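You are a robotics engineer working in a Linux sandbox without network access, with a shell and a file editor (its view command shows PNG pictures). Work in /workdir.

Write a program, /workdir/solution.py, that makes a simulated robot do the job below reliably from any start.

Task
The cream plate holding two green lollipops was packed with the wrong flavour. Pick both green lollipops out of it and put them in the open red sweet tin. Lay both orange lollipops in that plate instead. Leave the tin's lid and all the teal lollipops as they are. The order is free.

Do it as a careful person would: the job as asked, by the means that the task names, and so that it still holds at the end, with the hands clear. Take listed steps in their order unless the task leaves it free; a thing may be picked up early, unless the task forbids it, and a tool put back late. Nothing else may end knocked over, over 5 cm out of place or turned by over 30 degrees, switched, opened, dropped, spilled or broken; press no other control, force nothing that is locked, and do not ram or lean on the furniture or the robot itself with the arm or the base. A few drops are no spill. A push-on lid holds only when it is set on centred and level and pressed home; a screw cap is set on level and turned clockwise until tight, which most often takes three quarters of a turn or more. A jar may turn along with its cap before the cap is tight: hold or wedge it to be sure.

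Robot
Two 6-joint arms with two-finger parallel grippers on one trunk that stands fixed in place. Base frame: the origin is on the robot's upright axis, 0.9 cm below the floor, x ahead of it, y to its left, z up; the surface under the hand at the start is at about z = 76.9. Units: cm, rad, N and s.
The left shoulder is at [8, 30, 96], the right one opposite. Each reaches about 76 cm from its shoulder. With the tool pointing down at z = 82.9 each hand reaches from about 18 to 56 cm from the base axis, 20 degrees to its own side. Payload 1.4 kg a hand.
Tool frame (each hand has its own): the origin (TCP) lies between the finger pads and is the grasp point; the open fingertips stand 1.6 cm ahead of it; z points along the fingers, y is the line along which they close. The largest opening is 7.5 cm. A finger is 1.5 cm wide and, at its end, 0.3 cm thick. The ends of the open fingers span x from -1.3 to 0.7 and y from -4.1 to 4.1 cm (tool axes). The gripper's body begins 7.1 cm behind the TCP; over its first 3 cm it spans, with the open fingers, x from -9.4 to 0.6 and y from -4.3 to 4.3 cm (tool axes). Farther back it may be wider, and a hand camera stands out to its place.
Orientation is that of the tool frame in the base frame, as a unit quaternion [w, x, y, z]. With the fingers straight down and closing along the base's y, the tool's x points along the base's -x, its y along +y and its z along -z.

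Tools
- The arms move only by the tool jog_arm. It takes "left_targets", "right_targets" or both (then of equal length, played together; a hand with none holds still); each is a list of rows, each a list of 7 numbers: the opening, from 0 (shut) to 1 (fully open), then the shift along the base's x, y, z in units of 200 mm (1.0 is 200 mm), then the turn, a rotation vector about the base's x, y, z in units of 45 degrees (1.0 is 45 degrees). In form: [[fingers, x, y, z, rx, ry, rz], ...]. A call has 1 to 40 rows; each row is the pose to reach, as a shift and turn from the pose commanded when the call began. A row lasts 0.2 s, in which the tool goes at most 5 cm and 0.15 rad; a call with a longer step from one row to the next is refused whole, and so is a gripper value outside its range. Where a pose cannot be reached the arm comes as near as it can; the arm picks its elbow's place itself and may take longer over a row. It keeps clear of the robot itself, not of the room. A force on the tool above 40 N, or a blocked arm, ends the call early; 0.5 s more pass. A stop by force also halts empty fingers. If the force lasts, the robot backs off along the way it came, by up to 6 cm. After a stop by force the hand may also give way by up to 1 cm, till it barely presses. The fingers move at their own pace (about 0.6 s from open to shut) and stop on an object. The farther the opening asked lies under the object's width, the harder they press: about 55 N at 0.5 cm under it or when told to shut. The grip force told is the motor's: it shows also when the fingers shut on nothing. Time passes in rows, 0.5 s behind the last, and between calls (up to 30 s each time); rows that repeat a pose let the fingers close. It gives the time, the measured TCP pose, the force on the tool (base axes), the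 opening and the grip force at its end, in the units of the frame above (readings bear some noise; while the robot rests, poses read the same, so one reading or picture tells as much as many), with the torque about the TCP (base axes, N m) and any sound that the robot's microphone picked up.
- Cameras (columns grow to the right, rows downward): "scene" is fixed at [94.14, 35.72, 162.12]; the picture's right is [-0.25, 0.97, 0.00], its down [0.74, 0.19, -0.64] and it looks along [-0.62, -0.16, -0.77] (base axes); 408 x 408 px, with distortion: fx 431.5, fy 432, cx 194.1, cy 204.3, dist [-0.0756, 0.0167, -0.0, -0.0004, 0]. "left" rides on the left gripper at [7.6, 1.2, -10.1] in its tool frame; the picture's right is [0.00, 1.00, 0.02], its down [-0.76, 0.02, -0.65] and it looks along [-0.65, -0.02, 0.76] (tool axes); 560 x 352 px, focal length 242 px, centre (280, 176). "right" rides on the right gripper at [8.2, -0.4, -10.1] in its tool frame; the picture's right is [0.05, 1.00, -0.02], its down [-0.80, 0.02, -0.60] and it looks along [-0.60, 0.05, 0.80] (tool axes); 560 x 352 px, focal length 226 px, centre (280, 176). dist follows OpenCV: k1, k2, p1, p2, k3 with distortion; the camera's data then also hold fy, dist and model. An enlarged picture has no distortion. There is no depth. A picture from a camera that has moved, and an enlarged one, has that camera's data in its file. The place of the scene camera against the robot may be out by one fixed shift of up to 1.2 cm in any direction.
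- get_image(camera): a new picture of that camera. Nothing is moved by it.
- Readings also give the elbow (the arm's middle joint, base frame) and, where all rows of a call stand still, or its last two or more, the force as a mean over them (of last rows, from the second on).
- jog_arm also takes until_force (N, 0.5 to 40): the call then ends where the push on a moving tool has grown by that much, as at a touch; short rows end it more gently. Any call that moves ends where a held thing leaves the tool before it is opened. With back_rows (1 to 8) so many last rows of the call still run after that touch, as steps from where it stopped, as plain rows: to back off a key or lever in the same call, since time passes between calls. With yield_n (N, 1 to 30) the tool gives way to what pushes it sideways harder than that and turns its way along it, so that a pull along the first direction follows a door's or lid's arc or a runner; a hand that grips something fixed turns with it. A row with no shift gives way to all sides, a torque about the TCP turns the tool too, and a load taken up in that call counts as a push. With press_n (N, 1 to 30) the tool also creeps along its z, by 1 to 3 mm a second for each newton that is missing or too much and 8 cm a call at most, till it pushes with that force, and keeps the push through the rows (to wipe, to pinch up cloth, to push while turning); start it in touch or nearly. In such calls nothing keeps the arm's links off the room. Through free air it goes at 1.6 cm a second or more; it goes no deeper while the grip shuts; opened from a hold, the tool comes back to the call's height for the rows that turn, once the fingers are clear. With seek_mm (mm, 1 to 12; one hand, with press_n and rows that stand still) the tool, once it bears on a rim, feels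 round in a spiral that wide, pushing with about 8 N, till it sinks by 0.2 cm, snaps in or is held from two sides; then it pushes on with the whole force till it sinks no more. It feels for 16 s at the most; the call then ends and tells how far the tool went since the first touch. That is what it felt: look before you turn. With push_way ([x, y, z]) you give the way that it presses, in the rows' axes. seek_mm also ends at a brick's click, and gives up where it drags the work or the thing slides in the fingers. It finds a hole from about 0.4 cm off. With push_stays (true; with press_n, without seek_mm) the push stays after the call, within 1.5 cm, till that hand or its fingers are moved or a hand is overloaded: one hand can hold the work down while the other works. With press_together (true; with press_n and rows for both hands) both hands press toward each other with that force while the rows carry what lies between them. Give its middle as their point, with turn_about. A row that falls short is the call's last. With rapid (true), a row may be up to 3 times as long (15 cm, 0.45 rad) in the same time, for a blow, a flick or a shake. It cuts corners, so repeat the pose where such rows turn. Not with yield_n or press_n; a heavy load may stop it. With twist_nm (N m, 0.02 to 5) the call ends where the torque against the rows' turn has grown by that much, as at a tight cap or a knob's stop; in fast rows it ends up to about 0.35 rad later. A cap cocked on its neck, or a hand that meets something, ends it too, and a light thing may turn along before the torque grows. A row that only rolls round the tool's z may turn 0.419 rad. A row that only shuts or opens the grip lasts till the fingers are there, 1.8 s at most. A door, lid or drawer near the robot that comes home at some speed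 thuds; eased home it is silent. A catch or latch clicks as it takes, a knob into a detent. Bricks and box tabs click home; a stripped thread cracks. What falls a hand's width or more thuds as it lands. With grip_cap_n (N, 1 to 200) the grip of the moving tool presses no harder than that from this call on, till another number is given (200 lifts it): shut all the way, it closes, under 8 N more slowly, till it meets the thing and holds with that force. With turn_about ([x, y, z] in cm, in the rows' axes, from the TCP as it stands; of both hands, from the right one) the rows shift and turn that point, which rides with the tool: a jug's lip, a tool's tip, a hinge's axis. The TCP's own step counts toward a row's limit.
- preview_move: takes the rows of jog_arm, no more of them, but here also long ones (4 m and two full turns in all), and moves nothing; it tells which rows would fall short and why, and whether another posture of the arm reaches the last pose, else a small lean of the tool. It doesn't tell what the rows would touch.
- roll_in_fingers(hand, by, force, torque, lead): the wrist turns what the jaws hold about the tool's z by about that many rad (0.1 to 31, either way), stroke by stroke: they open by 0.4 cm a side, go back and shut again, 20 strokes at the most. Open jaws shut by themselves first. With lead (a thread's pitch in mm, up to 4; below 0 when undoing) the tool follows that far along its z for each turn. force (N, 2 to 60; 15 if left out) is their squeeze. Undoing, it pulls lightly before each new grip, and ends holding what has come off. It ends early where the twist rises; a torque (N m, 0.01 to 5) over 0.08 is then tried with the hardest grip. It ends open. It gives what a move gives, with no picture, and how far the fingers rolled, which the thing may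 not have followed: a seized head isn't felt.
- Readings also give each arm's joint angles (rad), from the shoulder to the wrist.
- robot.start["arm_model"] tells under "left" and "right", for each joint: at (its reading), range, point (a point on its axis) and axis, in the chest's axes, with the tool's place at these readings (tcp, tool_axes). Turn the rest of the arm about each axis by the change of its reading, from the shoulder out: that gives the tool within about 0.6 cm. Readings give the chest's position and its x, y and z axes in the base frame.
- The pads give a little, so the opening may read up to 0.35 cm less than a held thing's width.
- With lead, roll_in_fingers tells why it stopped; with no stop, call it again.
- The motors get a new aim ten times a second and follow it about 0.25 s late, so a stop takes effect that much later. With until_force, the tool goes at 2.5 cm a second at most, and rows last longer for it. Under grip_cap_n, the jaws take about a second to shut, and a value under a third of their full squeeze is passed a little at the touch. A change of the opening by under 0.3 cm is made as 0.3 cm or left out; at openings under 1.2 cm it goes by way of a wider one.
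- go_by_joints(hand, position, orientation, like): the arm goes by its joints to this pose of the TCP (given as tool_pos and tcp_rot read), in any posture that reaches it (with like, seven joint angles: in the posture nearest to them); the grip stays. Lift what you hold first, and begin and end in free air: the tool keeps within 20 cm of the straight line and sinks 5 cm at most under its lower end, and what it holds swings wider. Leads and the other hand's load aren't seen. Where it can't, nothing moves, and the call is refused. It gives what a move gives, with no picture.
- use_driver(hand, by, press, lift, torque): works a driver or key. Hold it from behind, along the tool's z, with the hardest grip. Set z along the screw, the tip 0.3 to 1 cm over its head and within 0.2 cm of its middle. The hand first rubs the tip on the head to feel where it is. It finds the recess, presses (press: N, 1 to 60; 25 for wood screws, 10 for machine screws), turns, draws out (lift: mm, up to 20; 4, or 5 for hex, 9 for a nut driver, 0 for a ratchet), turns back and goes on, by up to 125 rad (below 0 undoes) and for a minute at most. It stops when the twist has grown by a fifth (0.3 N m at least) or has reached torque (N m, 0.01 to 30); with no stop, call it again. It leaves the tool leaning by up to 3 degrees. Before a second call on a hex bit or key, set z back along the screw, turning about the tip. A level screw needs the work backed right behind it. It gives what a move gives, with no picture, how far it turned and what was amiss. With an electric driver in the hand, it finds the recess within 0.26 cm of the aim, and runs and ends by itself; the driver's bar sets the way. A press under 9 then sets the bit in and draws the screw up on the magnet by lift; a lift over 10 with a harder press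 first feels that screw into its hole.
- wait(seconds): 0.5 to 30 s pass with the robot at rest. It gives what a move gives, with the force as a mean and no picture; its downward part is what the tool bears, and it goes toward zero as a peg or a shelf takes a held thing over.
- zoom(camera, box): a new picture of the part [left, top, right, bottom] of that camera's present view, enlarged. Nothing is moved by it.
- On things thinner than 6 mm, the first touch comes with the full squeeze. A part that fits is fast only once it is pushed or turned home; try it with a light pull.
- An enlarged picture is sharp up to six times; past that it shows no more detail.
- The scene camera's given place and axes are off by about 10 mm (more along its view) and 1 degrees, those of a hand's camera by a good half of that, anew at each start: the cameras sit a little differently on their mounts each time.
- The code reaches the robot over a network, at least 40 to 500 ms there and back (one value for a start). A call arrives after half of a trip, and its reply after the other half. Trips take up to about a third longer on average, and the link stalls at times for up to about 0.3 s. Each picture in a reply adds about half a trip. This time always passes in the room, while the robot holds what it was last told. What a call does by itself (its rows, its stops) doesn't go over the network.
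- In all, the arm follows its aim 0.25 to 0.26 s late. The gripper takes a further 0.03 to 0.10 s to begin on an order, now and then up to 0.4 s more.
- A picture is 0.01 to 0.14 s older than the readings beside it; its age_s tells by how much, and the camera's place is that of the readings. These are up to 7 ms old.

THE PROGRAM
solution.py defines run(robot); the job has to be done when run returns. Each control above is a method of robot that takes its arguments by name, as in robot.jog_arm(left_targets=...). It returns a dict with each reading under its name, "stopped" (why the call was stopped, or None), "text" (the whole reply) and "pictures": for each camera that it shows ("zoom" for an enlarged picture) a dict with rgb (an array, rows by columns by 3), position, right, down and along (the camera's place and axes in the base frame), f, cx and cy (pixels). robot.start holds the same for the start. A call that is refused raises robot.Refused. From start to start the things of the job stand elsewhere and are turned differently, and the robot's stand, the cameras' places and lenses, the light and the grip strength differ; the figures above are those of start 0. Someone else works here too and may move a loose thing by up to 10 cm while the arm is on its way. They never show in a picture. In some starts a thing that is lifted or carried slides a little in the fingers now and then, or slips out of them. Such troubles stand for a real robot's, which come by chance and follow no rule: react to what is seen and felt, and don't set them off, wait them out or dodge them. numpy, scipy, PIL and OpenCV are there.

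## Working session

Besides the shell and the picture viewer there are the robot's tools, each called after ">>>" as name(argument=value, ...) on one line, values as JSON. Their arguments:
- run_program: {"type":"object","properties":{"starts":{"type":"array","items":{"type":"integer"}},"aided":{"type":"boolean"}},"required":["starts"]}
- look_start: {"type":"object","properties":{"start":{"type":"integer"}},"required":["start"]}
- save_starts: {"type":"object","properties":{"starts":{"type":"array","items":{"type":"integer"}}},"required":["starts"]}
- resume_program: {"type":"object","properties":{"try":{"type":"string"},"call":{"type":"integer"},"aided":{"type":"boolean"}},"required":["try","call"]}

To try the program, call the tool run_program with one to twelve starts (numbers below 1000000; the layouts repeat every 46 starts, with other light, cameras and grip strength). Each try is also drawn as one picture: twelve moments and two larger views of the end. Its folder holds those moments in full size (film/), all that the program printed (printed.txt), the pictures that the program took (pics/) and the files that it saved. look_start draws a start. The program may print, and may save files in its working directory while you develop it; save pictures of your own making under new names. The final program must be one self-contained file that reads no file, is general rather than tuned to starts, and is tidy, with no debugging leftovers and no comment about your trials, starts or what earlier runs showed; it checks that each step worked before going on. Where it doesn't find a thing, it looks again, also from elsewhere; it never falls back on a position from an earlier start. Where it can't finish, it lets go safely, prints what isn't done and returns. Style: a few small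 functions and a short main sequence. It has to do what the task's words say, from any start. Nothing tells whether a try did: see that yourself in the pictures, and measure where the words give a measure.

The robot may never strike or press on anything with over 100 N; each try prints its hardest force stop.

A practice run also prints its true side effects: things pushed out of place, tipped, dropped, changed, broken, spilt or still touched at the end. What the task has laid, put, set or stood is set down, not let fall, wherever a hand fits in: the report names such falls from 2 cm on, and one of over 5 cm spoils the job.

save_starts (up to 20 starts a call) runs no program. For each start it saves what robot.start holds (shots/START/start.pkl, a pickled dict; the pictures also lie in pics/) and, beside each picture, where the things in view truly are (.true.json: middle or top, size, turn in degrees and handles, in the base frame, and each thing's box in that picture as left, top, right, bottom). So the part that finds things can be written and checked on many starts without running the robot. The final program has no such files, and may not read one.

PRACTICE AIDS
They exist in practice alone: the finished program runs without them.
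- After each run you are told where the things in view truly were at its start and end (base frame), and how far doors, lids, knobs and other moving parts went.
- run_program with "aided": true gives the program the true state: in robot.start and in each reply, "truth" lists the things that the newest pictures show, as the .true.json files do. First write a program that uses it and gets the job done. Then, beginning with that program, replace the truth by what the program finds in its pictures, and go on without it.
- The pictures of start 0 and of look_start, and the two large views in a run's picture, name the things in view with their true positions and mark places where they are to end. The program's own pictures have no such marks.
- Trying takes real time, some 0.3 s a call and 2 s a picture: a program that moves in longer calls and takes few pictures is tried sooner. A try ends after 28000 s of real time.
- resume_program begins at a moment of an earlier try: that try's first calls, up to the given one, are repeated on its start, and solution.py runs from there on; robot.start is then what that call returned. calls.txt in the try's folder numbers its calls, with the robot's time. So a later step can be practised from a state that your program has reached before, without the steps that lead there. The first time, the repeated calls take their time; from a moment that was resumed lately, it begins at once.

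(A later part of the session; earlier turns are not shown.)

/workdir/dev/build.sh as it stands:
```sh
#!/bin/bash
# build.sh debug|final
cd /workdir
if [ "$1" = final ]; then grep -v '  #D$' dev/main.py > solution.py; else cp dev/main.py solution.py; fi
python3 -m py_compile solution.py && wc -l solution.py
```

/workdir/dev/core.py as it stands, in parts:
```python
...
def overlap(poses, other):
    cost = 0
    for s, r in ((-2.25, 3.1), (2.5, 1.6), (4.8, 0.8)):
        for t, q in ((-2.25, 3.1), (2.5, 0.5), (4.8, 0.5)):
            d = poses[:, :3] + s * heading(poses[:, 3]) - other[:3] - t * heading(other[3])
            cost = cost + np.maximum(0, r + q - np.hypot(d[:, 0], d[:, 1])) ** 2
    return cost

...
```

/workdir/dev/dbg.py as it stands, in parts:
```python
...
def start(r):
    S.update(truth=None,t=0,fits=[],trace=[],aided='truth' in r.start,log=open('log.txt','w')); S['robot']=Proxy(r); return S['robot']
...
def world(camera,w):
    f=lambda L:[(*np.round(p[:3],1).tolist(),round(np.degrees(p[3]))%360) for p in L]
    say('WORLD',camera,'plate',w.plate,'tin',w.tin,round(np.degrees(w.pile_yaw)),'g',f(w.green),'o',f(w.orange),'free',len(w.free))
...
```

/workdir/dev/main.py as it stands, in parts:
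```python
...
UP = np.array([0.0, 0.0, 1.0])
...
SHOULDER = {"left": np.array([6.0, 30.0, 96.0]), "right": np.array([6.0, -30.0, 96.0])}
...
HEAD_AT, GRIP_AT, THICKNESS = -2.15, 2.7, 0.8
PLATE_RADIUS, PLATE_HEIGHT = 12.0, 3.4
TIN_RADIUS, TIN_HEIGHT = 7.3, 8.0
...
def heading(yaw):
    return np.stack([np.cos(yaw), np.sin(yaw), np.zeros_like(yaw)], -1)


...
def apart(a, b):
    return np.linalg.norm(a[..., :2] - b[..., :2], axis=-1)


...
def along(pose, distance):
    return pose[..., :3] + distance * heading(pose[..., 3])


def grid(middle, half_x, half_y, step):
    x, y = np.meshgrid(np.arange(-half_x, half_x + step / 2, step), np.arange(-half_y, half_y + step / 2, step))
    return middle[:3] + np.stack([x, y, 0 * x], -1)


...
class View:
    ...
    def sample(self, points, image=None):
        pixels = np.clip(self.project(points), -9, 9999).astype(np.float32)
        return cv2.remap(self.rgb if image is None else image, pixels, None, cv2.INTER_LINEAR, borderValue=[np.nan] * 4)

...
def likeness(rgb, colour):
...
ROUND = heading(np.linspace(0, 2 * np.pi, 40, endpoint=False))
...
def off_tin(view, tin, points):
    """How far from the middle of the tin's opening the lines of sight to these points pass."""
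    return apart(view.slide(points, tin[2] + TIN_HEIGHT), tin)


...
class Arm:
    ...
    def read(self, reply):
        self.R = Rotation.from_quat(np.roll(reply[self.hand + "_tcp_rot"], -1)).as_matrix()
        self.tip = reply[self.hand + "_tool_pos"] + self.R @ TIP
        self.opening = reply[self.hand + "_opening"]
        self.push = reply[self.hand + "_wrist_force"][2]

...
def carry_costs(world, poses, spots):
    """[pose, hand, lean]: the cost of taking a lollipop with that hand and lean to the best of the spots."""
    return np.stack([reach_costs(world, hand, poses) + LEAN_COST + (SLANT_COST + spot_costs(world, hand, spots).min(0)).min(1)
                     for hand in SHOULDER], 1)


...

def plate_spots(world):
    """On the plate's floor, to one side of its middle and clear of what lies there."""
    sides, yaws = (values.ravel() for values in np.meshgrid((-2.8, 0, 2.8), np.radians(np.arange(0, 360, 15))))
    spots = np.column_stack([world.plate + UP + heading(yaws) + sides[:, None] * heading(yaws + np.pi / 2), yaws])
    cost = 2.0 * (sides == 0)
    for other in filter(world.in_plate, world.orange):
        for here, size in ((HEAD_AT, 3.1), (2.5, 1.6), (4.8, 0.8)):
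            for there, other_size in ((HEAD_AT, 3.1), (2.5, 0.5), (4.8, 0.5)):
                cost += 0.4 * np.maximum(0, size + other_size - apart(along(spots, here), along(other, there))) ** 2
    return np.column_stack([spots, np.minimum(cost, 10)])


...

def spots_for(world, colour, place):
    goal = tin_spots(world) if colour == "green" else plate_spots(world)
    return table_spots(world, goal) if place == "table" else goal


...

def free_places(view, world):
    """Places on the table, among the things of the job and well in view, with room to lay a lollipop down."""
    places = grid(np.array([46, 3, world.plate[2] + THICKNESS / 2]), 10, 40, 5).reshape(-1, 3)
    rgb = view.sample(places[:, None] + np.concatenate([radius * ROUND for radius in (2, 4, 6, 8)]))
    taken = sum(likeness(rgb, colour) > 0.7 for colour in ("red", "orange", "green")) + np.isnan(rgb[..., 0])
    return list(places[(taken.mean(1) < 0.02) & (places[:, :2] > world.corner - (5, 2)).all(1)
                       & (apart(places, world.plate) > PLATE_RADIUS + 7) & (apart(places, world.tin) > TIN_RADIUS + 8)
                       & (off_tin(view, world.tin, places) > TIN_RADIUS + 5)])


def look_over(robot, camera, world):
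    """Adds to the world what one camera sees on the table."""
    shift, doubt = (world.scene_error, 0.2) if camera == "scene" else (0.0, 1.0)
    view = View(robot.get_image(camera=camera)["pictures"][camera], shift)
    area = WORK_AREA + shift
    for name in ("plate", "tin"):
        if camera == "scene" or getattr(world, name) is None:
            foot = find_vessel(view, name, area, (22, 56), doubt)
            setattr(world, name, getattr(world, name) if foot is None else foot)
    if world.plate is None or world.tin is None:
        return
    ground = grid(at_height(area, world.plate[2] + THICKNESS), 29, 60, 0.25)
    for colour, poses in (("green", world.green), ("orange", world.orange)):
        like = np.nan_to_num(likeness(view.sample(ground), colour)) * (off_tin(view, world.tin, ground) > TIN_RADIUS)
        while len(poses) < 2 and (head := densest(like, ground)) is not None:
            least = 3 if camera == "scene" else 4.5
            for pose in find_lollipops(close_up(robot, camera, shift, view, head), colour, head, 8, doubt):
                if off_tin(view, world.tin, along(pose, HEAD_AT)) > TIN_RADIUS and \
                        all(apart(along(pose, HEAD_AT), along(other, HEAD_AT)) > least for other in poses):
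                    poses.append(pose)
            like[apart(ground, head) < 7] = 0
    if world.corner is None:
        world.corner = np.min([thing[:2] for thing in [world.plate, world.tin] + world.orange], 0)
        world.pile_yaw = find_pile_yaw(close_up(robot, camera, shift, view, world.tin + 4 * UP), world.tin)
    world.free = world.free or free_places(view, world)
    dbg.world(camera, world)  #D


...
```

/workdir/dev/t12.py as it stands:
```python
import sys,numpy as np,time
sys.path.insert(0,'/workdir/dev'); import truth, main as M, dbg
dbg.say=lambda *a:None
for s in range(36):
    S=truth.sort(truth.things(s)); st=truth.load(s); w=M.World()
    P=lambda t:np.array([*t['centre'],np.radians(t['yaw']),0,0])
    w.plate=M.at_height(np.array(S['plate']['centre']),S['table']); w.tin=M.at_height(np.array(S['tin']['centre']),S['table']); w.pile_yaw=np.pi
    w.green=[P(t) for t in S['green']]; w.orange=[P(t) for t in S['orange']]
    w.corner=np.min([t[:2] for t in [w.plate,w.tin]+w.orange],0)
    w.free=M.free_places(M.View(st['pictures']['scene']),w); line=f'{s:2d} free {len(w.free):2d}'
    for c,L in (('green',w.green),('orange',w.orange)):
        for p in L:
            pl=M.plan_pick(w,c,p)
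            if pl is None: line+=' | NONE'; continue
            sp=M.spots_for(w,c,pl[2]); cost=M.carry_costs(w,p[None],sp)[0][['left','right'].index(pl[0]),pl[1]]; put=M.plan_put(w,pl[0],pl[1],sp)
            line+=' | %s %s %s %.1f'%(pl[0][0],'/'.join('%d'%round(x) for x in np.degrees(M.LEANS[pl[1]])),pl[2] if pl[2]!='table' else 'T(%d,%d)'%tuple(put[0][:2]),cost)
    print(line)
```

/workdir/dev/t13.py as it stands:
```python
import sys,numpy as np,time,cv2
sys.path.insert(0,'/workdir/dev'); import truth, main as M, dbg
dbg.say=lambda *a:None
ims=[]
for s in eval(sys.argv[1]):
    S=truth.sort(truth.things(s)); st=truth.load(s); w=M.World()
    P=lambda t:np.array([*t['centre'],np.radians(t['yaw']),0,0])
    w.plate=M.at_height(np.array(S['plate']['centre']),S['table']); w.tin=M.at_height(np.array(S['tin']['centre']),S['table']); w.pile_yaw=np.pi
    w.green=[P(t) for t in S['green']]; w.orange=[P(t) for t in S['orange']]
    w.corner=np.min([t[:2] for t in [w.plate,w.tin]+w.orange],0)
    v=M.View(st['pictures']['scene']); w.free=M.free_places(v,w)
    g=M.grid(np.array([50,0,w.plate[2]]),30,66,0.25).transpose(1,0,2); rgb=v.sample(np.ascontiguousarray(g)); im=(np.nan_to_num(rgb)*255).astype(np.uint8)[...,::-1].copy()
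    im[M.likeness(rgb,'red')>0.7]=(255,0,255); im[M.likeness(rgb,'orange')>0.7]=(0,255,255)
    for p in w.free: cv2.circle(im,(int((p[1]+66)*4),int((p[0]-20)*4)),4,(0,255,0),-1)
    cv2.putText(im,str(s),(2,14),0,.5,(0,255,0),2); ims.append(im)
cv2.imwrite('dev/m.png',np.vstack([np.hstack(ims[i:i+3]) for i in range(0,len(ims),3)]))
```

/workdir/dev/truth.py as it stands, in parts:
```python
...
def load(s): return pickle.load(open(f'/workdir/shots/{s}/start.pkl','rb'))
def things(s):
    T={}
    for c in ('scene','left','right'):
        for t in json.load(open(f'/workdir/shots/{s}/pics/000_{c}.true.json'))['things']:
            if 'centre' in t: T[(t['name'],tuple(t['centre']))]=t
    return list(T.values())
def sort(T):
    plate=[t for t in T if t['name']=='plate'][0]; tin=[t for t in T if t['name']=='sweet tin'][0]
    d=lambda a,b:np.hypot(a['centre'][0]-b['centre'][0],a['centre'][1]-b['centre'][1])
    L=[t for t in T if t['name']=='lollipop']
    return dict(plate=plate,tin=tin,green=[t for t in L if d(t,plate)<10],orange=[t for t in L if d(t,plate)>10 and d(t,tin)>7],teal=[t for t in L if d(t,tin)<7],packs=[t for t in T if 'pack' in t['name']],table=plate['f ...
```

View /workdir/dev/m.png

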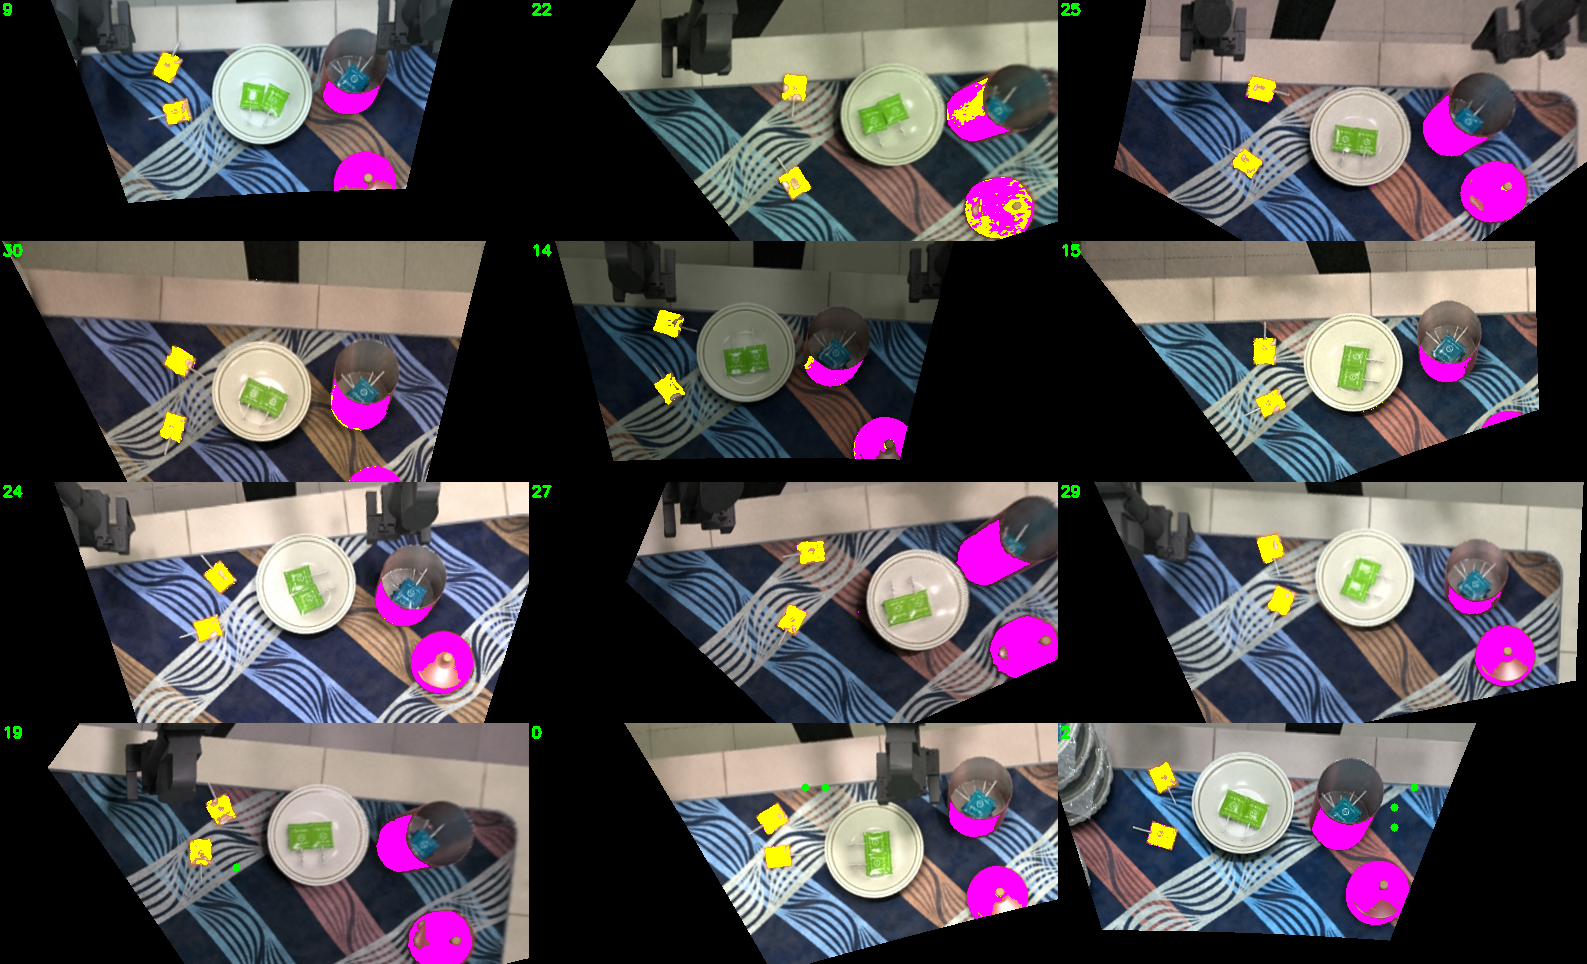

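```bash
cd /workdir; cat > /tmp/edit.py <<'E'
s=open('/workdir/dev/main.py').read()
def rep(a,b,n=1):
    global s
    assert s.count(a)==n,(a,s.count(a))
    s=s.replace(a,b)
a=s.index("def plate_spots"); b=s.index("def spots_for")
s=s[:a]+'''def overlap(spots, lollipops, discs=(), margin=0.0):
    """How much a lollipop on each spot, with the fingers at its stick, runs into other lollipops and (middle, radius) discs."""
    discs = list(discs) + [(along(pose, at), size) for pose in lollipops for at, size in ((HEAD_AT, 3.2), (2.5, 0.5), (4.8, 0.5))]
    return sum((np.maximum(0, size + radius + margin - apart(along(spots, at), middle)) ** 2
                for at, size in ((HEAD_AT, 3.2), (GRIP_AT, 1.6), (4.8, 0.8)) for middle, radius in discs), np.zeros(len(spots)))


def plate_spots(world):
    """On the plate's floor, to one side of its middle and clear of what lies there."""
    sides, yaws = (values.ravel() for values in np.meshgrid((-3, 0, 3), np.radians(np.arange(0, 360, 15))))
    spots = np.column_stack([world.plate + UP + heading(yaws) + sides[:, None] * heading(yaws + np.pi / 2), yaws])
    cost = 2.0 * (sides == 0) + 0.4 * overlap(spots, filter(world.in_plate, world.orange))
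    return np.column_stack([spots, np.minimum(cost, 10)])


def table_spots(world, goal):
    """On the free table, from where a new grip takes the lollipop on to the goal."""
    spots = np.array([np.append(place, yaw) for place in world.free for yaw in np.radians(np.arange(0, 360, 30))]).reshape(-1, 4)
    cost = 0.5 * overlap(spots, world.green + world.orange, [(world.plate, PLATE_RADIUS), (world.tin, TIN_RADIUS)], 3.5)
    cost += 2 + 0.02 * apart(spots, world.plate)
    best = np.argsort(cost)[:300]
    return np.column_stack([spots[best], cost[best] + carry_costs(world, spots[best], goal).min((1, 2))])


'''+s[b:]
a=s.index("def free_places"); b=s.index("def look_over")
s=s[:a]+'''def free_places(view, world):
    """Places on the table that are well in view, no farther out than the things of the job, and clear of the red lid."""
    places = grid(np.array([46, 3, world.plate[2] + THICKNESS / 2]), 10, 45, 5).reshape(-1, 3)
    red = likeness(view.sample(places[:, None] + np.concatenate([radius * ROUND for radius in (2, 4, 6, 8)])), "red")
    return list(places[((red < 0.7).mean(1) > 0.98) & (places[:, :2] > world.corner - 2).all(1)
                       & (off_tin(view, world.tin, places) > TIN_RADIUS + 5)])


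'''+s[b:]
rep('''        world.corner = np.min([thing[:2] for thing in [world.plate, world.tin] + world.orange], 0)
''','''        things = [world.plate, world.tin, robot.start["right_tool_pos"]] + world.orange
        world.corner = np.min([thing[:2] for thing in things], 0)
''')
open('/workdir/dev/main.py','w').write(s)
E
python3 /tmp/edit.py; sed -i 's/\[w.plate,w.tin\]+w.orange/[w.plate,w.tin,st["right_tool_pos"]]+w.orange/' dev/t12.py dev/t13.py; time python3 dev/t12.py | grep "T(\|NONE"
```

```text
 2 free 39 | r 0/0/10 T(56,-37) 2.9 | r 0/10/0 T(56,-37) 3.0 | r 0/0/0 plate 0.0 | r 0/18/10 plate 0.8
 3 free 67 | r 0/30/20 T(41,-12) 6.5 | r 0/30/10 T(41,3) 5.1 | r 0/10/-10 plate 0.4 | r 0/25/-10 plate 1.3
 5 free 53 | r 0/0/0 T(51,-37) 2.8 | r 0/0/0 T(51,-37) 2.8 | r 180/0/0 plate 0.0 | r 0/30/0 plate 1.7
 6 free 46 | r 0/10/0 T(36,-27) 3.5 | r 0/10/0 T(36,-27) 3.5 | r 0/18/10 plate 0.8 | r 180/0/0 plate 0.0
 7 free 50 | r 0/18/10 T(36,8) 3.3 | r 0/18/0 T(36,8) 3.0 | r 180/10/0 plate 0.1 | r 0/18/20 plate 2.6
 9 free 43 | r 0/10/10 T(36,-12) 5.2 | r 0/18/0 T(36,-12) 4.9 | r 180/0/0 plate 0.0 | r 180/0/0 plate 0.0
10 free 37 | r 0/10/0 T(56,-42) 3.9 | r 0/10/0 T(56,-42) 3.9 | r 0/10/-10 plate 0.3 | r 180/18/0 plate 0.5
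12 free 56 | l 180/0/-10 tin 0.5 | l 0/10/10 T(36,8) 2.7 | l 180/10/10 plate 0.3 | r 180/0/-10 plate 0.8
16 free 39 | l 0/25/-10 T(46,28) 4.1 | r 0/10/0 T(36,-27) 5.1 | r 180/0/0 plate 0.0 | r 0/10/10 plate 0.3
18 free 48 | r 0/0/0 T(36,-17) 2.9 | r 180/18/10 tin 3.1 | r 180/0/0 plate 0.0 | r 0/18/0 plate 0.5
19 free 43 | l 0/10/-10 T(41,-22) 7.3 | l 0/10/-20 T(41,-22) 7.1 | l 0/0/10 plate 0.2 | r 0/18/10 plate 1.4
22 free 47 | l 0/10/-10 T(41,-12) 3.3 | l 0/10/-10 T(41,-12) 3.3 | l 0/10/-10 plate 0.3 | r 180/35/0 plate 2.9
23 free 56 | r 0/10/0 T(36,-37) 3.3 | r 0/10/-10 T(36,13) 3.2 | r 0/18/-10 plate 0.8 | r 180/0/0 plate 0.0
25 free 39 | l 0/25/0 T(41,18) 3.9 | l 0/25/-10 T(41,18) 4.3 | r 0/0/-10 plate 0.6 | r 180/18/-10 plate 0.7
30 free 47 | r 0/25/30 T(41,-7) 8.3 | r 0/25/20 T(41,-2) 5.7 | r 0/10/-10 plate 1.2 | r 0/35/20 plate 6.1
31 free 39 | l 0/18/0 T(46,38) 3.3 | l 0/18/-10 T(46,38) 3.6 | r 180/0/0 plate 0.0 | r 180/0/-10 plate 0.4
32 free 40 | l 180/10/20 tin 3.5 | r 180/0/30 T(36,-2) 4.7 | r 0/10/-10 plate 0.4 | r 0/0/20 plate 0.9
34 free 62 | l 0/10/-10 T(36,8) 2.8 | l 0/18/0 T(36,8) 2.9 | l 180/10/0 plate 0.1 | l 180/25/20 plate 2.4
real	0m54.169s
user	0m51.910s
sys	0m1.897s
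```

```bash
cd /workdir; python3 - <<'E'
import sys; sys.path.insert(0,'dev'); import truth, numpy as np
for s in range(36):
    st=truth.load(s); S=truth.sort(truth.things(s))
    print(s, np.round(st['right_tool_pos']), np.round(st['left_tool_pos']), 'minx %.0f'%min(t['centre'][0] for t in [S['plate'],S['tin']]+S['orange']), 'packs',[np.round(p['centre'][:2]).tolist() for p in S['packs']][:1], end=' | ' if s%2==0 else '\n')
E
sed -i 's/M.grid(np.array(\[50,0,w.plate\[2\]\]),30,66,0.25)/M.grid(np.array([50,0,w.plate[2]]),30,66,0.25)/' dev/t13.py; python3 dev/t13.py '[7,3,1,17,33,26,28,32,8,12,18,6]'
```

```text
0 [ 40. -30.  88.] [40. 30. 89.] minx 40 packs [[42.0, -58.0]] | 1 [ 26.  -8. 103.] [ 30.  15. 103.] minx 46 packs []
2 [ 28. -39. 102.] [ 31.  30. 102.] minx 36 packs [[35.0, -65.0]] | 3 [ 29. -17. 103.] [ 31.  30. 103.] minx 45 packs []
4 [ 29. -17. 102.] [ 27.  46. 102.] minx 42 packs [] | 5 [ 27. -29. 102.] [ 31.  30. 102.] minx 40 packs [[38.0, -66.0]]
6 [ 29. -27. 102.] [ 31.  30. 102.] minx 43 packs [[38.0, -66.0]] | 7 [ 27. -20. 103.] [ 31.  30. 103.] minx 52 packs []
8 [ 40. -30.  88.] [39. 30. 89.] minx 40 packs [[37.0, -66.0]] | 9 [ 39. -30.  88.] [40. 30. 89.] minx 35 packs [[36.0, -56.0]]
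10 [ 40. -30.  88.] [40. 30. 89.] minx 45 packs [[43.0, -66.0]] | 11 [ 29. -27. 103.] [ 31.  30. 103.] minx 36 packs []
12 [ 40. -30.  88.] [ 24.  13. 103.] minx 36 packs [[34.0, -61.0]] | 13 [ 28. -28. 103.] [ 31.  30. 103.] minx 43 packs [[42.0, -68.0]]
14 [ 40. -30.  88.] [40. 30. 89.] minx 43 packs [] | 15 [ 26.  -9. 102.] [ 30.  14. 102.] minx 42 packs []
16 [ 40. -30.  88.] [40. 30. 89.] minx 38 packs [[30.0, -73.0]] | 17 [ 30. -16. 103.] [ 25.  11. 103.] minx 48 packs []
18 [ 28. -18. 103.] [ 31.  30. 103.] minx 44 packs [] | 19 [ 40. -30.  88.] [ 24.  49. 103.] minx 43 packs [[64.0, -66.0]]
20 [ 25. -11. 103.] [ 25.  11. 103.] minx 44 packs [] | 21 [ 40. -30.  88.] [ 28.  28. 103.] minx 42 packs [[44.0, -54.0]]
22 [ 40. -30.  88.] [ 30.  31. 103.] minx 44 packs [[49.0, -64.0]] | 23 [ 29. -35. 102.] [ 31.  30. 102.] minx 43 packs [[33.0, -76.0]]
24 [ 40. -30.  88.] [40. 30. 88.] minx 43 packs [[46.0, -56.0]] | 25 [ 40. -30.  88.] [40. 30. 88.] minx 41 packs []
26 [ 29. -16. 103.] [ 31.  30. 103.] minx 46 packs [] | 27 [ 40. -30.  88.] [ 29.  27. 103.] minx 38 packs [[45.0, -60.0]]
28 [ 40. -30.  88.] [ 25.  10. 103.] minx 48 packs [[53.0, -69.0]] | 29 [ 40. -30.  88.] [ 27.  19. 103.] minx 38 packs [[62.0, -67.0]]
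30 [ 26. -10. 103.] [ 25.  12. 103.] minx 52 packs [] | 31 [ 30. -15. 103.] [ 28.  44. 102.] minx 38 packs []
32 [ 27. -19. 103.] [ 31.  30. 103.] minx 50 packs [] | 33 [ 29. -26. 103.] [ 31.  30. 103.] minx 44 packs []
34 [ 40. -30.  88.] [ 21.  50. 103.] minx 37 packs [[41.0, -51.0]] | 35 [ 27. -28. 103.] [ 31.  30. 103.] minx 38 packs []
```

View /workdir/dev/m.png

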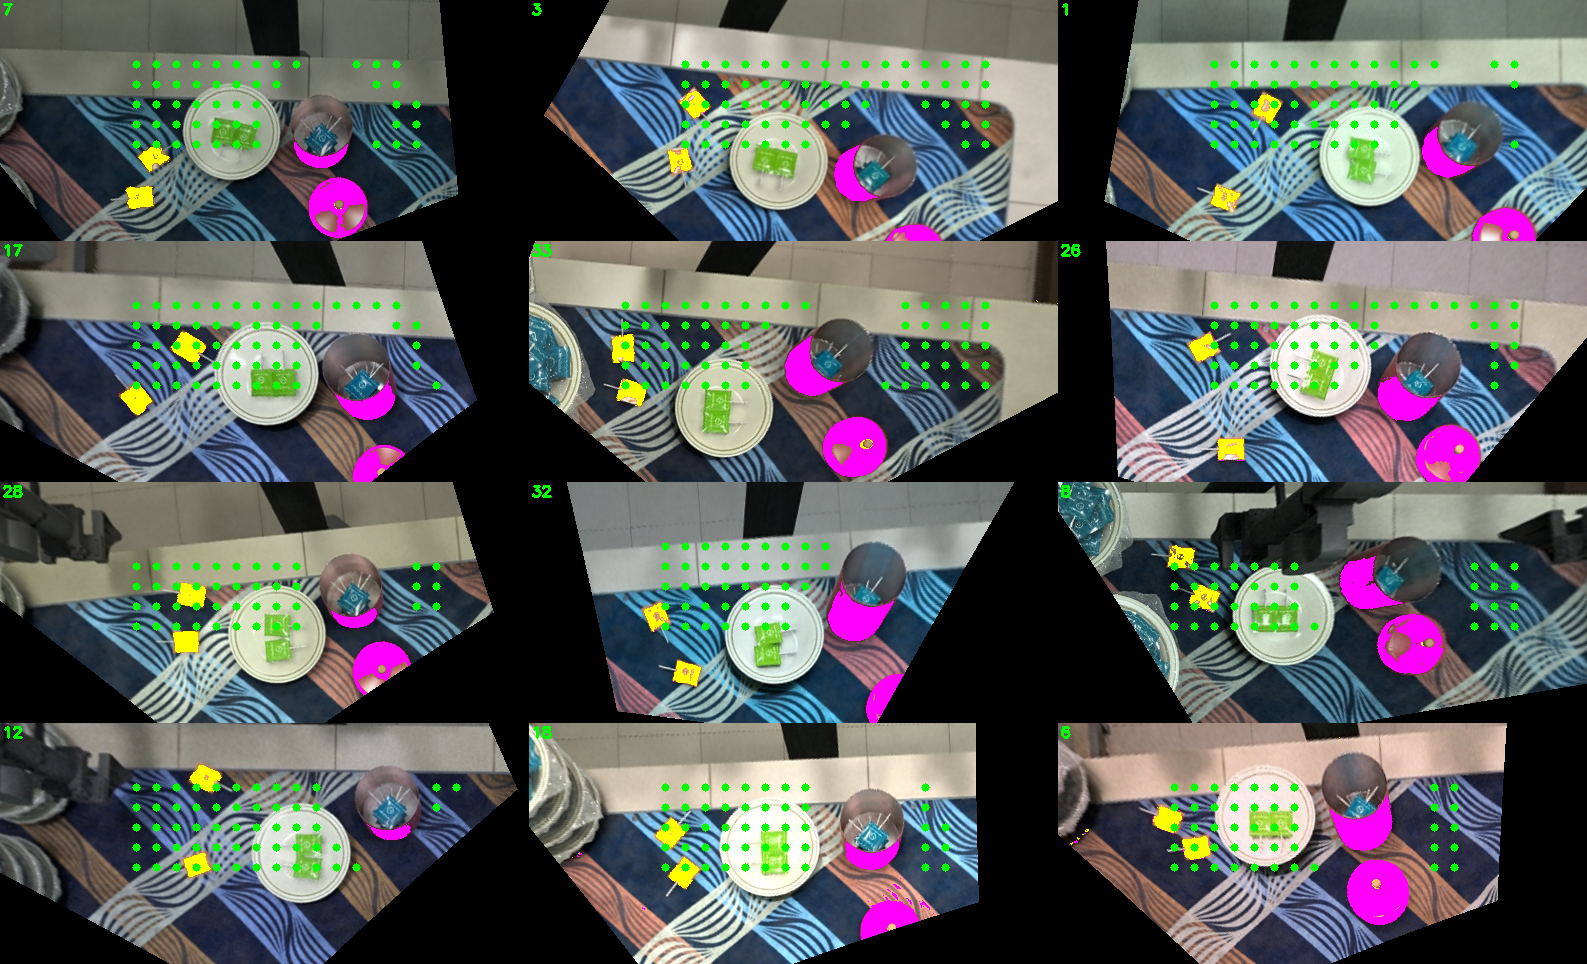

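```bash
cd /workdir; cat > /tmp/edit.py <<'E'
s=open('/workdir/dev/main.py').read()
def rep(a,b,n=1):
    global s
    assert s.count(a)==n,(a,s.count(a))
    s=s.replace(a,b)
rep('''        things = [world.plate, world.tin, robot.start["right_tool_pos"]] + world.orange
        world.corner = np.min([thing[:2] for thing in things], 0)
''','''        world.corner = np.min([thing[:2] for thing in [world.plate, world.tin] + world.orange], 0)
        world.corner[1] = min(world.corner[1], SHOULDER["right"][1])
''')
rep("(places[:, :2] > world.corner - 2).all(1)","(places[:, :2] > world.corner + (-5, 2)).all(1)")
open('/workdir/dev/main.py','w').write(s)
E
python3 /tmp/edit.py; sed -i 's/w.corner=np.min.*/w.corner=np.minimum(np.min([t[:2] for t in [w.plate,w.tin]+w.orange],0),(99,-30))/' dev/t12.py dev/t13.py; python3 dev/t12.py | grep "T(\|NONE" | cut -c1-75; dev/build.sh debug
```

```text
 2 free 34 | r 0/0/10 T(56,-37) 2.9 | r 0/10/0 T(56,-37) 3.0 | r 0/0/0 plat
 3 free 51 | r 0/30/20 T(41,-12) 6.5 | r 0/30/10 T(41,3) 5.1 | r 0/10/-10 p
 5 free 48 | r 0/0/0 T(51,-32) 3.3 | r 0/0/0 T(51,-32) 3.3 | r 180/0/0 plat
 6 free 33 | l 0/25/-10 T(51,28) 4.0 | l 0/25/-20 T(51,33) 5.1 | r 0/18/10 
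 7 free 17 | l 0/30/-10 T(51,38) 5.3 | l 0/30/-20 T(51,38) 6.6 | r 180/10/0
 9 free 39 | r 0/10/10 T(36,-12) 5.2 | r 0/18/0 T(36,-12) 4.9 | r 180/0/0 p
10 free 33 | r 0/10/0 T(51,-32) 4.4 | r 0/10/0 T(51,-32) 4.4 | r 0/10/-10 p
12 free 51 | l 180/0/-10 tin 0.5 | l 0/10/10 T(36,8) 2.7 | l 180/10/10 plat
16 free 39 | l 0/25/-10 T(46,28) 4.1 | r 0/10/0 T(36,-27) 5.1 | r 180/0/0 p
19 free 41 | l 0/10/-10 T(41,-22) 7.3 | l 0/10/-20 T(41,-22) 7.1 | l 0/0/10
22 free 46 | l 0/10/-10 T(41,-12) 3.3 | l 0/10/-10 T(41,-12) 3.3 | l 0/10/-
23 free 43 | r 0/10/0 T(41,-37) 4.8 | r 0/10/-20 T(41,18) 4.7 | r 0/18/-10 
25 free 39 | l 0/25/0 T(41,18) 3.9 | l 0/25/-10 T(41,18) 4.3 | r 0/0/-10 pl
30 free 15 | r 0/25/30 T(56,-22) 39.9 | r 0/25/20 T(56,-22) 36.0 | r 0/10/-
31 free 44 | l 0/18/0 T(46,38) 3.3 | l 0/18/-10 T(46,38) 3.6 | r 180/0/0 pl
34 free 58 | l 0/10/-10 T(36,8) 2.8 | l 0/18/0 T(36,8) 2.9 | l 180/10/0 pla
798 solution.py
```

>>> run_program(starts=[6,30,7,9,19,22], aided=true)

```text
start 6: the program ran to its end; ended at 462 s after 417 calls; force stops 0; side effects: none; picture: runs/012_start6/film.png
truly, at the start (base frame, cm): lollipop middle [47.7, -7.4, 76.2], turned 0.0 degrees; tin top [44.6, 12.7, 75.6], turned -86.0 degrees; lollipop middle [47.6, -12.6, 76.2], turned 1.0 degrees; lollipop middle [42.8, -38.1, 75.6], turned -111.0 degrees; plate middle [46.1, -10.0, 76.9], turned -90.0 degrees; lollipop middle [50.9, -31.1, 75.6], turned -84.0 degrees; lollipop middle [44.6, 14.0, 79.2], turned 144.0 degrees; sweet tin middle [44.6, 12.7, 79.2], turned -86.0 degrees; lollipop middle [44.9, 11.3, 78.4], turned -131.0 degrees; lollipop middle [44.3, 13.4, 77.6], turned 164.0 degrees; lollipop middle [44.5, 11.8, 76.8], turned -151.0 degrees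; lollipop middle [44.2, 12.7, 76.0], turned -176.0 degrees; lollipop gift pack middle [38.2, -66.0, 89.2], turned -24.0 degrees; lid middle [63.1, 16.5, 77.4], turned -28.0 degrees; lollipop gift pack middle [38.6, -65.7, 85.2], turned 161.0 degrees; lollipop gift pack middle [38.9, -65.3, 81.2], turned -29.0 degrees
truly, at the end (base frame, cm): lollipop middle [45.4, 12.8, 80.0], turned -175.0 degrees; lollipop middle [45.4, 12.7, 80.8], turned -174.0 degrees; lollipop middle [43.8, -11.3, 76.3], turned 109.0 degrees; plate middle [46.4, -10.2, 76.9], turned -90.0 degrees; lollipop middle [49.0, -9.1, 76.3], turned 117.0 degrees; sweet tin middle [44.6, 12.7, 79.2], turned -86.0 degrees; lollipop middle [45.0, 13.9, 79.2], turned 144.0 degrees; lollipop middle [45.2, 11.2, 78.4], turned -131.0 degrees; lollipop middle [44.5, 13.3, 77.6], turned 164.0 degrees; lollipop middle [44.6, 11.8, 76.8], turned -151.0 degrees; lollipop gift pack middle [38.2, -66.0, 89.2], turned -24.0 degrees; lollipop gift pack middle [38.6, -65.7, 85.2], turned 161.0 degrees; lollipop gift pack middle [38.9, -65.3, 81.2], turned -29.0 degrees; lid middle [63.1, 16.5, 77.4], turned -28.0 degrees
Done.
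t 460.8

start 30: the program ran to its end; ended at 593 s after 440 calls; force stops 0; side effects: none; picture: runs/012_start30/film.png
truly, at the start (base frame, cm): lollipop middle [63.1, 1.4, 76.9], turned -27.0 degrees; lollipop middle [61.1, -3.4, 76.9], turned -22.0 degrees; lollipop middle [51.9, -19.8, 76.2], turned 59.0 degrees; plate middle [60.7, -0.4, 77.5], turned -112.0 degrees; lollipop middle [69.1, -23.6, 76.2], turned -16.0 degrees; sweet tin middle [60.3, 23.9, 79.8], turned -93.0 degrees
truly, at the end (base frame, cm): lollipop middle [61.1, 23.7, 80.6], turned -174.0 degrees; lollipop middle [60.4, 24.5, 81.4], turned 164.0 degrees; lollipop middle [62.5, 3.0, 76.8], turned 138.0 degrees; plate middle [61.3, 0.4, 77.5], turned -113.0 degrees; lollipop middle [59.8, -2.3, 76.8], turned -45.0 degrees; sweet tin middle [60.3, 23.9, 79.8], turned -93.0 degrees; lollipop middle [61.7, 25.0, 79.8], turned 125.0 degrees; lollipop middle [61.3, 22.3, 79.0], turned -139.0 degrees; lollipop middle [60.6, 24.5, 78.2], turned 157.0 degrees; lollipop middle [60.3, 23.0, 77.4], turned -158.0 degrees; lollipop gift pack middle [36.4, -69.4, 89.8], turned -50.0 degrees
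Done.
t 591.2

start 7: the program ran to its end; ended at 389 s after 339 calls; force stops 0; side effects: none; picture: runs/012_start7/film.png
truly, at the start (base frame, cm): lollipop middle [53.6, -4.7, 77.2], turned -13.0 degrees; tin top [52.1, 15.3, 76.6], turned -91.0 degrees; lollipop middle [52.5, -9.8, 77.3], turned -8.0 degrees; lollipop middle [55.9, -25.6, 76.6], turned 125.0 degrees; plate middle [51.6, -6.9, 77.9], turned -103.0 degrees; lollipop middle [67.4, -32.7, 76.6], turned -84.0 degrees; sweet tin middle [52.1, 15.3, 80.2], turned -91.0 degrees; lollipop middle [52.2, 16.6, 80.2], turned 139.0 degrees; lollipop middle [52.3, 13.8, 79.4], turned -136.0 degrees; lollipop middle [51.9, 16.0, 78.6], turned 159.0 degrees; lollipop middle [51.9, 14.4, 77.8], turned -156.0 degrees
truly, at the end (base frame, cm): lollipop middle [51.9, 14.9, 81.7], turned 170.0 degrees; tin top [51.8, 15.1, 76.6], turned -91.0 degrees; lollipop middle [52.3, 15.8, 80.9], turned 178.0 degrees; lollipop middle [50.7, -8.6, 77.3], turned -73.0 degrees; plate middle [51.7, -6.3, 77.9], turned -102.0 degrees; lollipop middle [54.3, -7.2, 77.2], turned -119.0 degrees; sweet tin middle [51.8, 15.1, 80.2], turned -91.0 degrees; lollipop middle [52.0, 16.1, 80.1], turned 152.0 degrees; lollipop middle [52.4, 13.6, 79.3], turned -133.0 degrees; lollipop middle [51.7, 15.8, 78.5], turned 159.0 degrees; lollipop middle [51.7, 14.3, 77.7], turned -156.0 degrees; lollipop middle [51.5, 15.1, 77.0], turned 179.0 degrees
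Done.
t 387.3

start 9: the program ran to its end; ended at 361 s after 345 calls; force stops 0; side effects: none; picture: runs/012_start9/film.png
truly, at the start (base frame, cm): lollipop middle [48.5, 2.9, 77.5], turned -26.0 degrees; tin top [42.8, 22.5, 76.8], turned -90.0 degrees; lollipop middle [47.5, -2.0, 77.4], turned -9.0 degrees; lollipop middle [35.4, -22.1, 76.8], turned 153.0 degrees; plate middle [46.5, 0.9, 78.1], turned -100.0 degrees; lollipop middle [49.1, -22.7, 76.8], turned -77.0 degrees; lollipop middle [42.9, 23.8, 80.4], turned 140.0 degrees; sweet tin middle [42.8, 22.5, 80.4], turned -90.0 degrees; lollipop middle [43.0, 21.0, 79.6], turned -135.0 degrees; lollipop middle [42.5, 23.2, 78.8], turned 160.0 degrees; lollipop middle [42.6, 21.6, 78.0], turned -155.0 degrees; lollipop middle [42.4, 22.5, 77.2], turned -180.0 degrees; lollipop gift pack middle [35.6, -56.4, 82.4], turned -42.0 degrees; lollipop gift pack middle [35.4, -56.8, 86.4], turned 148.0 degrees; lollipop gift pack middle [35.6, -56.4, 78.4], turned 148.0 degrees; lid middle [67.5, 25.8, 78.6], turned -138.0 degrees
truly, at the end (base frame, cm): lollipop middle [44.4, 22.0, 80.7], turned 170.0 degrees; tin top [42.8, 22.5, 76.8], turned -90.0 degrees; lollipop middle [44.4, 22.0, 81.6], turned 170.0 degrees; lollipop middle [47.3, 0.3, 77.3], turned -41.0 degrees; plate middle [47.4, 2.3, 78.1], turned -95.0 degrees; lollipop middle [48.8, 5.8, 77.5], turned 149.0 degrees; lollipop middle [40.6, 22.4, 79.7], turned -127.0 degrees; lollipop middle [41.0, 23.2, 81.1], turned 135.0 degrees; sweet tin middle [42.8, 22.5, 80.4], turned -90.0 degrees; lollipop middle [41.7, 23.8, 78.8], turned 159.0 degrees; lollipop middle [42.7, 21.7, 78.0], turned -155.0 degrees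; lollipop middle [42.4, 22.5, 77.2], turned -179.0 degrees; lollipop gift pack middle [35.2, -57.0, 90.4], turned -37.0 degrees; lollipop gift pack middle [35.4, -56.8, 86.4], turned 148.0 degrees; lollipop gift pack middle [35.6, -56.4, 82.4], turned -42.0 degrees; lollipop gift pack middle [35.6, -56.4, 78.4], turned 148.0 degrees
Done.
t 359.9

start 19: the program ran to its end; ended at 327 s after 313 calls; force stops 0; side effects: none; picture: runs/012_start19/film.png
truly, at the start (base frame, cm): lollipop middle [52.9, 14.3, 77.3], turned 3.0 degrees; lollipop middle [53.2, 9.1, 77.3], turned 4.0 degrees; lollipop middle [42.6, -11.0, 76.7], turned -153.0 degrees; plate middle [51.5, 11.6, 78.0], turned -86.0 degrees; lollipop middle [56.7, -15.2, 76.7], turned 2.0 degrees; sweet tin middle [52.8, 35.5, 80.3], turned -96.0 degrees; lollipop middle [53.0, 36.8, 80.3], turned 134.0 degrees; lollipop middle [52.9, 34.1, 79.5], turned -141.0 degrees; lollipop middle [52.6, 36.3, 78.7], turned 154.0 degrees; lollipop gift pack middle [64.5, -66.1, 82.3], turned 164.0 degrees; lollipop gift pack middle [65.3, -66.0, 86.3], turned -176.0 degrees
truly, at the end (base frame, cm): lollipop middle [53.0, 35.8, 81.8], turned 153.0 degrees; lollipop middle [52.8, 35.8, 81.0], turned 153.0 degrees; lollipop middle [52.1, 14.0, 77.3], turned 148.0 degrees; plate middle [51.8, 10.9, 78.0], turned -90.0 degrees; lollipop middle [50.8, 8.2, 77.2], turned -43.0 degrees; sweet tin middle [52.8, 35.5, 80.3], turned -96.0 degrees; lollipop gift pack middle [34.3, -68.7, 86.3], turned 135.0 degrees
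Done.
t 325.7

start 22: the program ran to its end; ended at 420 s after 300 calls; force stops 0; side effects: none; picture: runs/012_start22/film.png
truly, at the start (base frame, cm): lollipop middle [50.3, 22.5, 76.8], turned 22.0 degrees; tin top [49.2, 42.4, 76.1], turned -88.0 degrees; lollipop middle [52.7, 17.3, 76.8], turned 16.0 degrees; lollipop middle [44.4, -1.7, 76.1], turned -6.0 degrees; plate middle [50.5, 19.5, 77.4], turned -75.0 degrees; lollipop middle [63.9, -3.1, 76.1], turned -147.0 degrees; sweet tin middle [49.2, 42.4, 79.7], turned -88.0 degrees; lollipop middle [49.3, 43.7, 79.7], turned 142.0 degrees; lollipop middle [49.5, 40.9, 78.9], turned -133.0 degrees; lollipop middle [48.9, 43.1, 78.1], turned 162.0 degrees; lollipop middle [49.1, 41.5, 77.3], turned -153.0 degrees; lollipop middle [48.8, 42.4, 76.5], turned -178.0 degrees; lollipop gift pack middle [48.6, -64.0, 81.7], turned -8.0 degrees; lollipop gift pack middle [48.6, -64.4, 85.7], turned -178.0 degrees; lollipop gift pack middle [48.6, -64.0, 77.7], turned -178.0 degrees
truly, at the end (base frame, cm): lollipop middle [49.9, 42.9, 80.5], turned 153.0 degrees; lollipop middle [49.4, 43.1, 81.3], turned 151.0 degrees; lollipop middle [53.8, 15.7, 77.1], turned 4.0 degrees; plate middle [51.2, 18.3, 77.4], turned -76.0 degrees; lollipop middle [49.4, 18.8, 76.9], turned -135.0 degrees; sweet tin middle [49.2, 42.4, 79.7], turned -88.0 degrees; lollipop gift pack middle [48.6, -64.7, 89.7], turned -3.0 degrees; lollipop gift pack middle [48.6, -64.4, 85.7], turned -178.0 degrees; lollipop gift pack middle [48.6, -64.0, 81.7], turned -8.0 degrees
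Done.
t 417.4
```

```bash
cd /workdir; cut -c1-230 runs/012_start9/log.txt | sed -n 1,48p; echo; grep -h "camera error" runs/012_*/log.txt | tr '\n' ' '; echo; grep -h "STOPPED\|MISS\|SOUND" runs/012_*/log.txt | cut -c1-200
```

```text
    7 camera error [-0.75  0.4   0.53]
   17 camera error [-0.08  0.01 -0.04]
   21 WORLD scene plate [45.37 -0.39 76.06] tin [41.07 21.18 75.88] 185 g [(47.4, 1.7, 76.9, 336), (46.4, -3.2, 76.9, 353)] o [(35.0, -23.3, 76.9, 154), (48.8, -23.8, 76.8, 285)] free 39
   21 plan green [47.36  1.69 76.87 -0.42] ('right', 17, 'table') [ 0. 10. 10.] cost 6.3
   29   seen far [ 1.17  0.02 -0.23] [-8.  3. -7.]
   32   seen close [0.45 0.33 0.5 ] [ 0.  2. -6.]
   43   shut [0.23 0.54 0.09] F 6.9 1.3/0.1/1.0 0.8/0.0/2.2 0.3/0.1/1.3 0.2/0.1/3.1 0.2/0.1/4.0 0.1/0.1/4.3 0.1/0.1/8.0
   45   lifted 0.16 | true-head [-0.76  0.12 -0.02] yaw -26.0 tilt 12
   51   over yaw 270 lean [ 0. 10. 10.] cost 7.1 | true-head [-0.97  0.39  0.29] yaw -84.0 tilt 10
   59   down [0.07 0.01 0.09] 0.16 3.7/0.0/1.5 2.8/0.0/1.4 1.7/0.1/1.2 1.3/0.0/0.8 0.7/0.1/1.3 0.3/0.0/1.0 0.1/0.1/5.1 | true-head [-0.88  0.42  0.29] yaw -84.0 tilt 10
   68 WORLD scene plate [47.79  0.97 76.37] tin [42.68 21.54 76.15] 185 g [(58.0, -16.9, 77.1, 277), (48.4, -2.3, 77.2, 356)] o [(36.7, -22.9, 77.2, 154), (50.4, -23.4, 77.2, 285)] free 40
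   68 plan green [ 57.98 -16.92  77.15   4.84] ('right', 6, 'table') [ 0.  0. 10.] cost 2.8
   76   seen far [-1.28  0.27 -1.51] [-5. -1. -3.]
   79   seen close [ 0.57 -0.27  0.3 ] [-0. -1. -3.]
   88   shut [-0.1   0.42  0.61] F 4.5 3.8/0.1/-0.7 3.2/0.2/2.2 2.2/0.1/1.6 1.2/0.1/2.0 0.7/0.0/0.6 0.7/0.0/3.6 0.7/0.0/5.8
   89   lifted 0.16 | true-head [-0.84  0.9   0.3 ] yaw -84.0 tilt 1
  100   over yaw 120 lean [ 0.  0. 10.] cost 2.6 | true-head [ 0.83  0.97 -0.09] yaw 124.0 tilt 6
  108   down [0.03 0.08 0.22] 0.16 3.4/0.0/1.4 2.4/0.1/0.5 1.4/0.1/1.8 1.0/0.0/1.2 0.4/0.1/1.8 0.3/0.1/2.3 0.2/0.1/5.5 | true-head [ 0.91  0.82 -0.09] yaw 124.0 tilt 3
  118 WORLD scene plate [47.79  0.97 76.36] tin [42.68 21.54 76.16] 185 g [(37.6, -12.2, 77.2, 130), (48.4, -2.3, 77.2, 356)] o [(36.7, -22.9, 77.2, 154), (50.4, -23.4, 77.2, 285)] free 40
  118 plan green [ 37.64 -12.22  77.19   2.26] ('left', 104, 'tin') [180.  10.   0.] cost 0.2
  125   seen far [-1.53  0.12  0.85] [2. 1. 1.]
  127   seen close [-0.28 -0.27 -0.22] [1. 1. 2.]
  137   shut [-0.1   0.46 -0.32] F 6.7 2.2/0.3/2.1 1.0/0.1/0.8 0.8/0.1/1.8 0.3/0.1/1.4 -0.2/0.1/1.2 -0.3/0.1/3.5 -0.3/0.1/5.9
  139   lifted 0.16 | true-head [ 0.32  0.67 -0.72] yaw 129.0 tilt 2
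  142   scene tin [-0.04 -0.07 -0.05] q 1.30
  142   aim [ 1.07  0.63 -0.07] q 1.00
  145   again [-0.18  0.12 -0.16] q 1.05
  145   over yaw 180 lean [180.  10.   0.] cost 0.0 | true-head [ 0.03 -0.11 -0.08] yaw 176.0 tilt 0 in tin [ 2.74 -0.45 11.5 ]
  153   down [ 0.3  -0.05  0.31] 0.16 3.3/0.0/2.1 2.3/0.0/2.4 1.3/0.0/2.0 0.8/0.0/2.0 0.5/0.1/3.3 0.4/0.2/4.5 0.3/0.3/4.3 | true-head [ 0.08 -0.1  -0.03] yaw 176.0 tilt 1 in tin [ 2.94 -0.25  4.7 ]
  160 WORLD scene plate [48.87  1.59 76.31] tin [43.79 22.14 76.11] 185 g [(49.4, -1.7, 77.1, 356)] o [(37.8, -22.2, 77.1, 154), (51.5, -22.8, 77.1, 285)] free 41
  160 plan green [49.42 -1.72 77.09 -0.07] ('right', 27, 'table') [ 0. 18.  0.] cost 3.2
  167   seen far [-1.13 -0.62 -0.88] [-4.  0. -5.]
  169   seen close [0.24 0.11 0.5 ] [-2.  1. -7.]
  179   shut [0.36 0.04 0.5 ] F 7.4 2.3/0.1/2.0 1.2/0.0/1.0 0.8/0.1/1.9 0.6/0.0/3.2 0.5/0.0/4.1 0.5/0.0/4.9 0.5/0.0/7.5
  180   lifted 0.2 | true-head [-0.72  0.22  0.3 ] yaw -5.0 tilt 18
  190   over yaw 120 lean [ 0. 18.  0.] cost 2.6 | true-head [0.59 0.97 0.65] yaw 123.0 tilt 21
  197   down [0.04 0.06 0.48] 0.2 4.4/0.1/2.3 3.4/0.1/1.9 2.4/0.1/0.9 1.4/0.0/1.4 0.9/0.0/2.0 0.5/0.1/3.3 0.5/0.1/6.5 | true-head [0.68 0.94 0.65] yaw 124.0 tilt 21
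  207 WORLD scene plate [48.15  1.47 75.88] tin [42.9  21.64 75.73] 185 g [(37.1, -12.3, 76.7, 125)] o [(36.8, -22.8, 76.7, 154), (50.6, -23.3, 76.7, 285)] free 40
  207 plan green [ 37.14 -12.26  76.72   2.17] ('left', 104, 'tin') [180.  10.   0.] cost 0.2
  214   seen far [-1.72  0.06  1.38] [ 3.  1. -1.]
  215   seen close [-0.33 -0.3  -0.34] [-0.  1. -0.]
  225   shut [ 0.01  0.19 -0.3 ] F 4.7 1.6/0.1/0.8 1.5/0.2/0.5 0.9/0.1/1.2 0.7/0.2/2.1 0.2/0.1/1.7 -0.2/0.0/3.3 -0.3/0.0/4.5
  226   lifted 0.16 | true-head [ 0.41  0.74 -0.68] yaw 124.0 tilt 2
  230   scene tin [-0.05 -0.1  -0.04] q 1.29
  230   aim [0.74 0.63 0.31] q 1.04
  233   again [-0.13  0.02 -0.05] q 1.07
  233   over yaw 180 lean [180.  10.   0.] cost 0.0 | true-head [-0.17 -0.1  -2.79] yaw 177.0 tilt 39 in tin [ 2.45 -0.31  8.7 ]
  239   down [0.01 0.01 1.09] 0.16 5.5/0.5/2.1 4.6/0.6/2.3 3.6/0.3/3.3 3.0/0.6/4.3 2.2/0.9/4.7 1.3/0.1/5.3 1.1/0.0/7.9 | true-head [ 0.76 -0.25 -1.63] yaw 176.0 tilt 16 in tin [ 3.24 -0.35  5.  ]

    8 camera error [-0.4   0.17 -0.26]    19 camera error [-0.1  -0.19  0.04]     7 camera error [-0.13 -0.14  0.62]    20 camera error [ 0.    0.01 -0.18]     8 camera error [-0.68 -0.1   0.53]    22 camera error [-0.15  0.18  0.72]     6 camera error [-0.41  0.06  0.39]    15 camera error [ 0.5   0.33 -0.37]     6 camera error [-0.15 -0.08  0.31]    16 camera error [-0.19  0.28 -0.02]     7 camera error [-0.75  0.4   0.53]    17 camera error [-0.08  0.01 -0.04] 
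  185 STOPPED ['stopped in row 3 (left hand): the held thing left the tool; the commanded pose is now the measured one']
  185 MISS 1
  186 STOPPED ['stopped in row 1 (left hand): the held thing left the tool; the commanded pose is now the measured one']
  409 STOPPED ["right hand out of reach, approached as far as the arm can: row 1 (row 1: the arm can't take that pose from this posture; short by 0.0 cm and 0.052 rad)"]
  279 MISS 1
  389 MISS 1
  209 MISS 1
  311 MISS 1
  407 MISS 1
  168 STOPPED ["right hand out of reach, approached as far as the arm can: row 1 (row 1: the arm can't take that pose from this posture; short by 0.0 cm and 0.052 rad)"]
  227 MISS 1
  305 MISS 1
  306 STOPPED ['stopped in row 1 (right hand): the held thing left the tool; the commanded pose is now the measured one']
```

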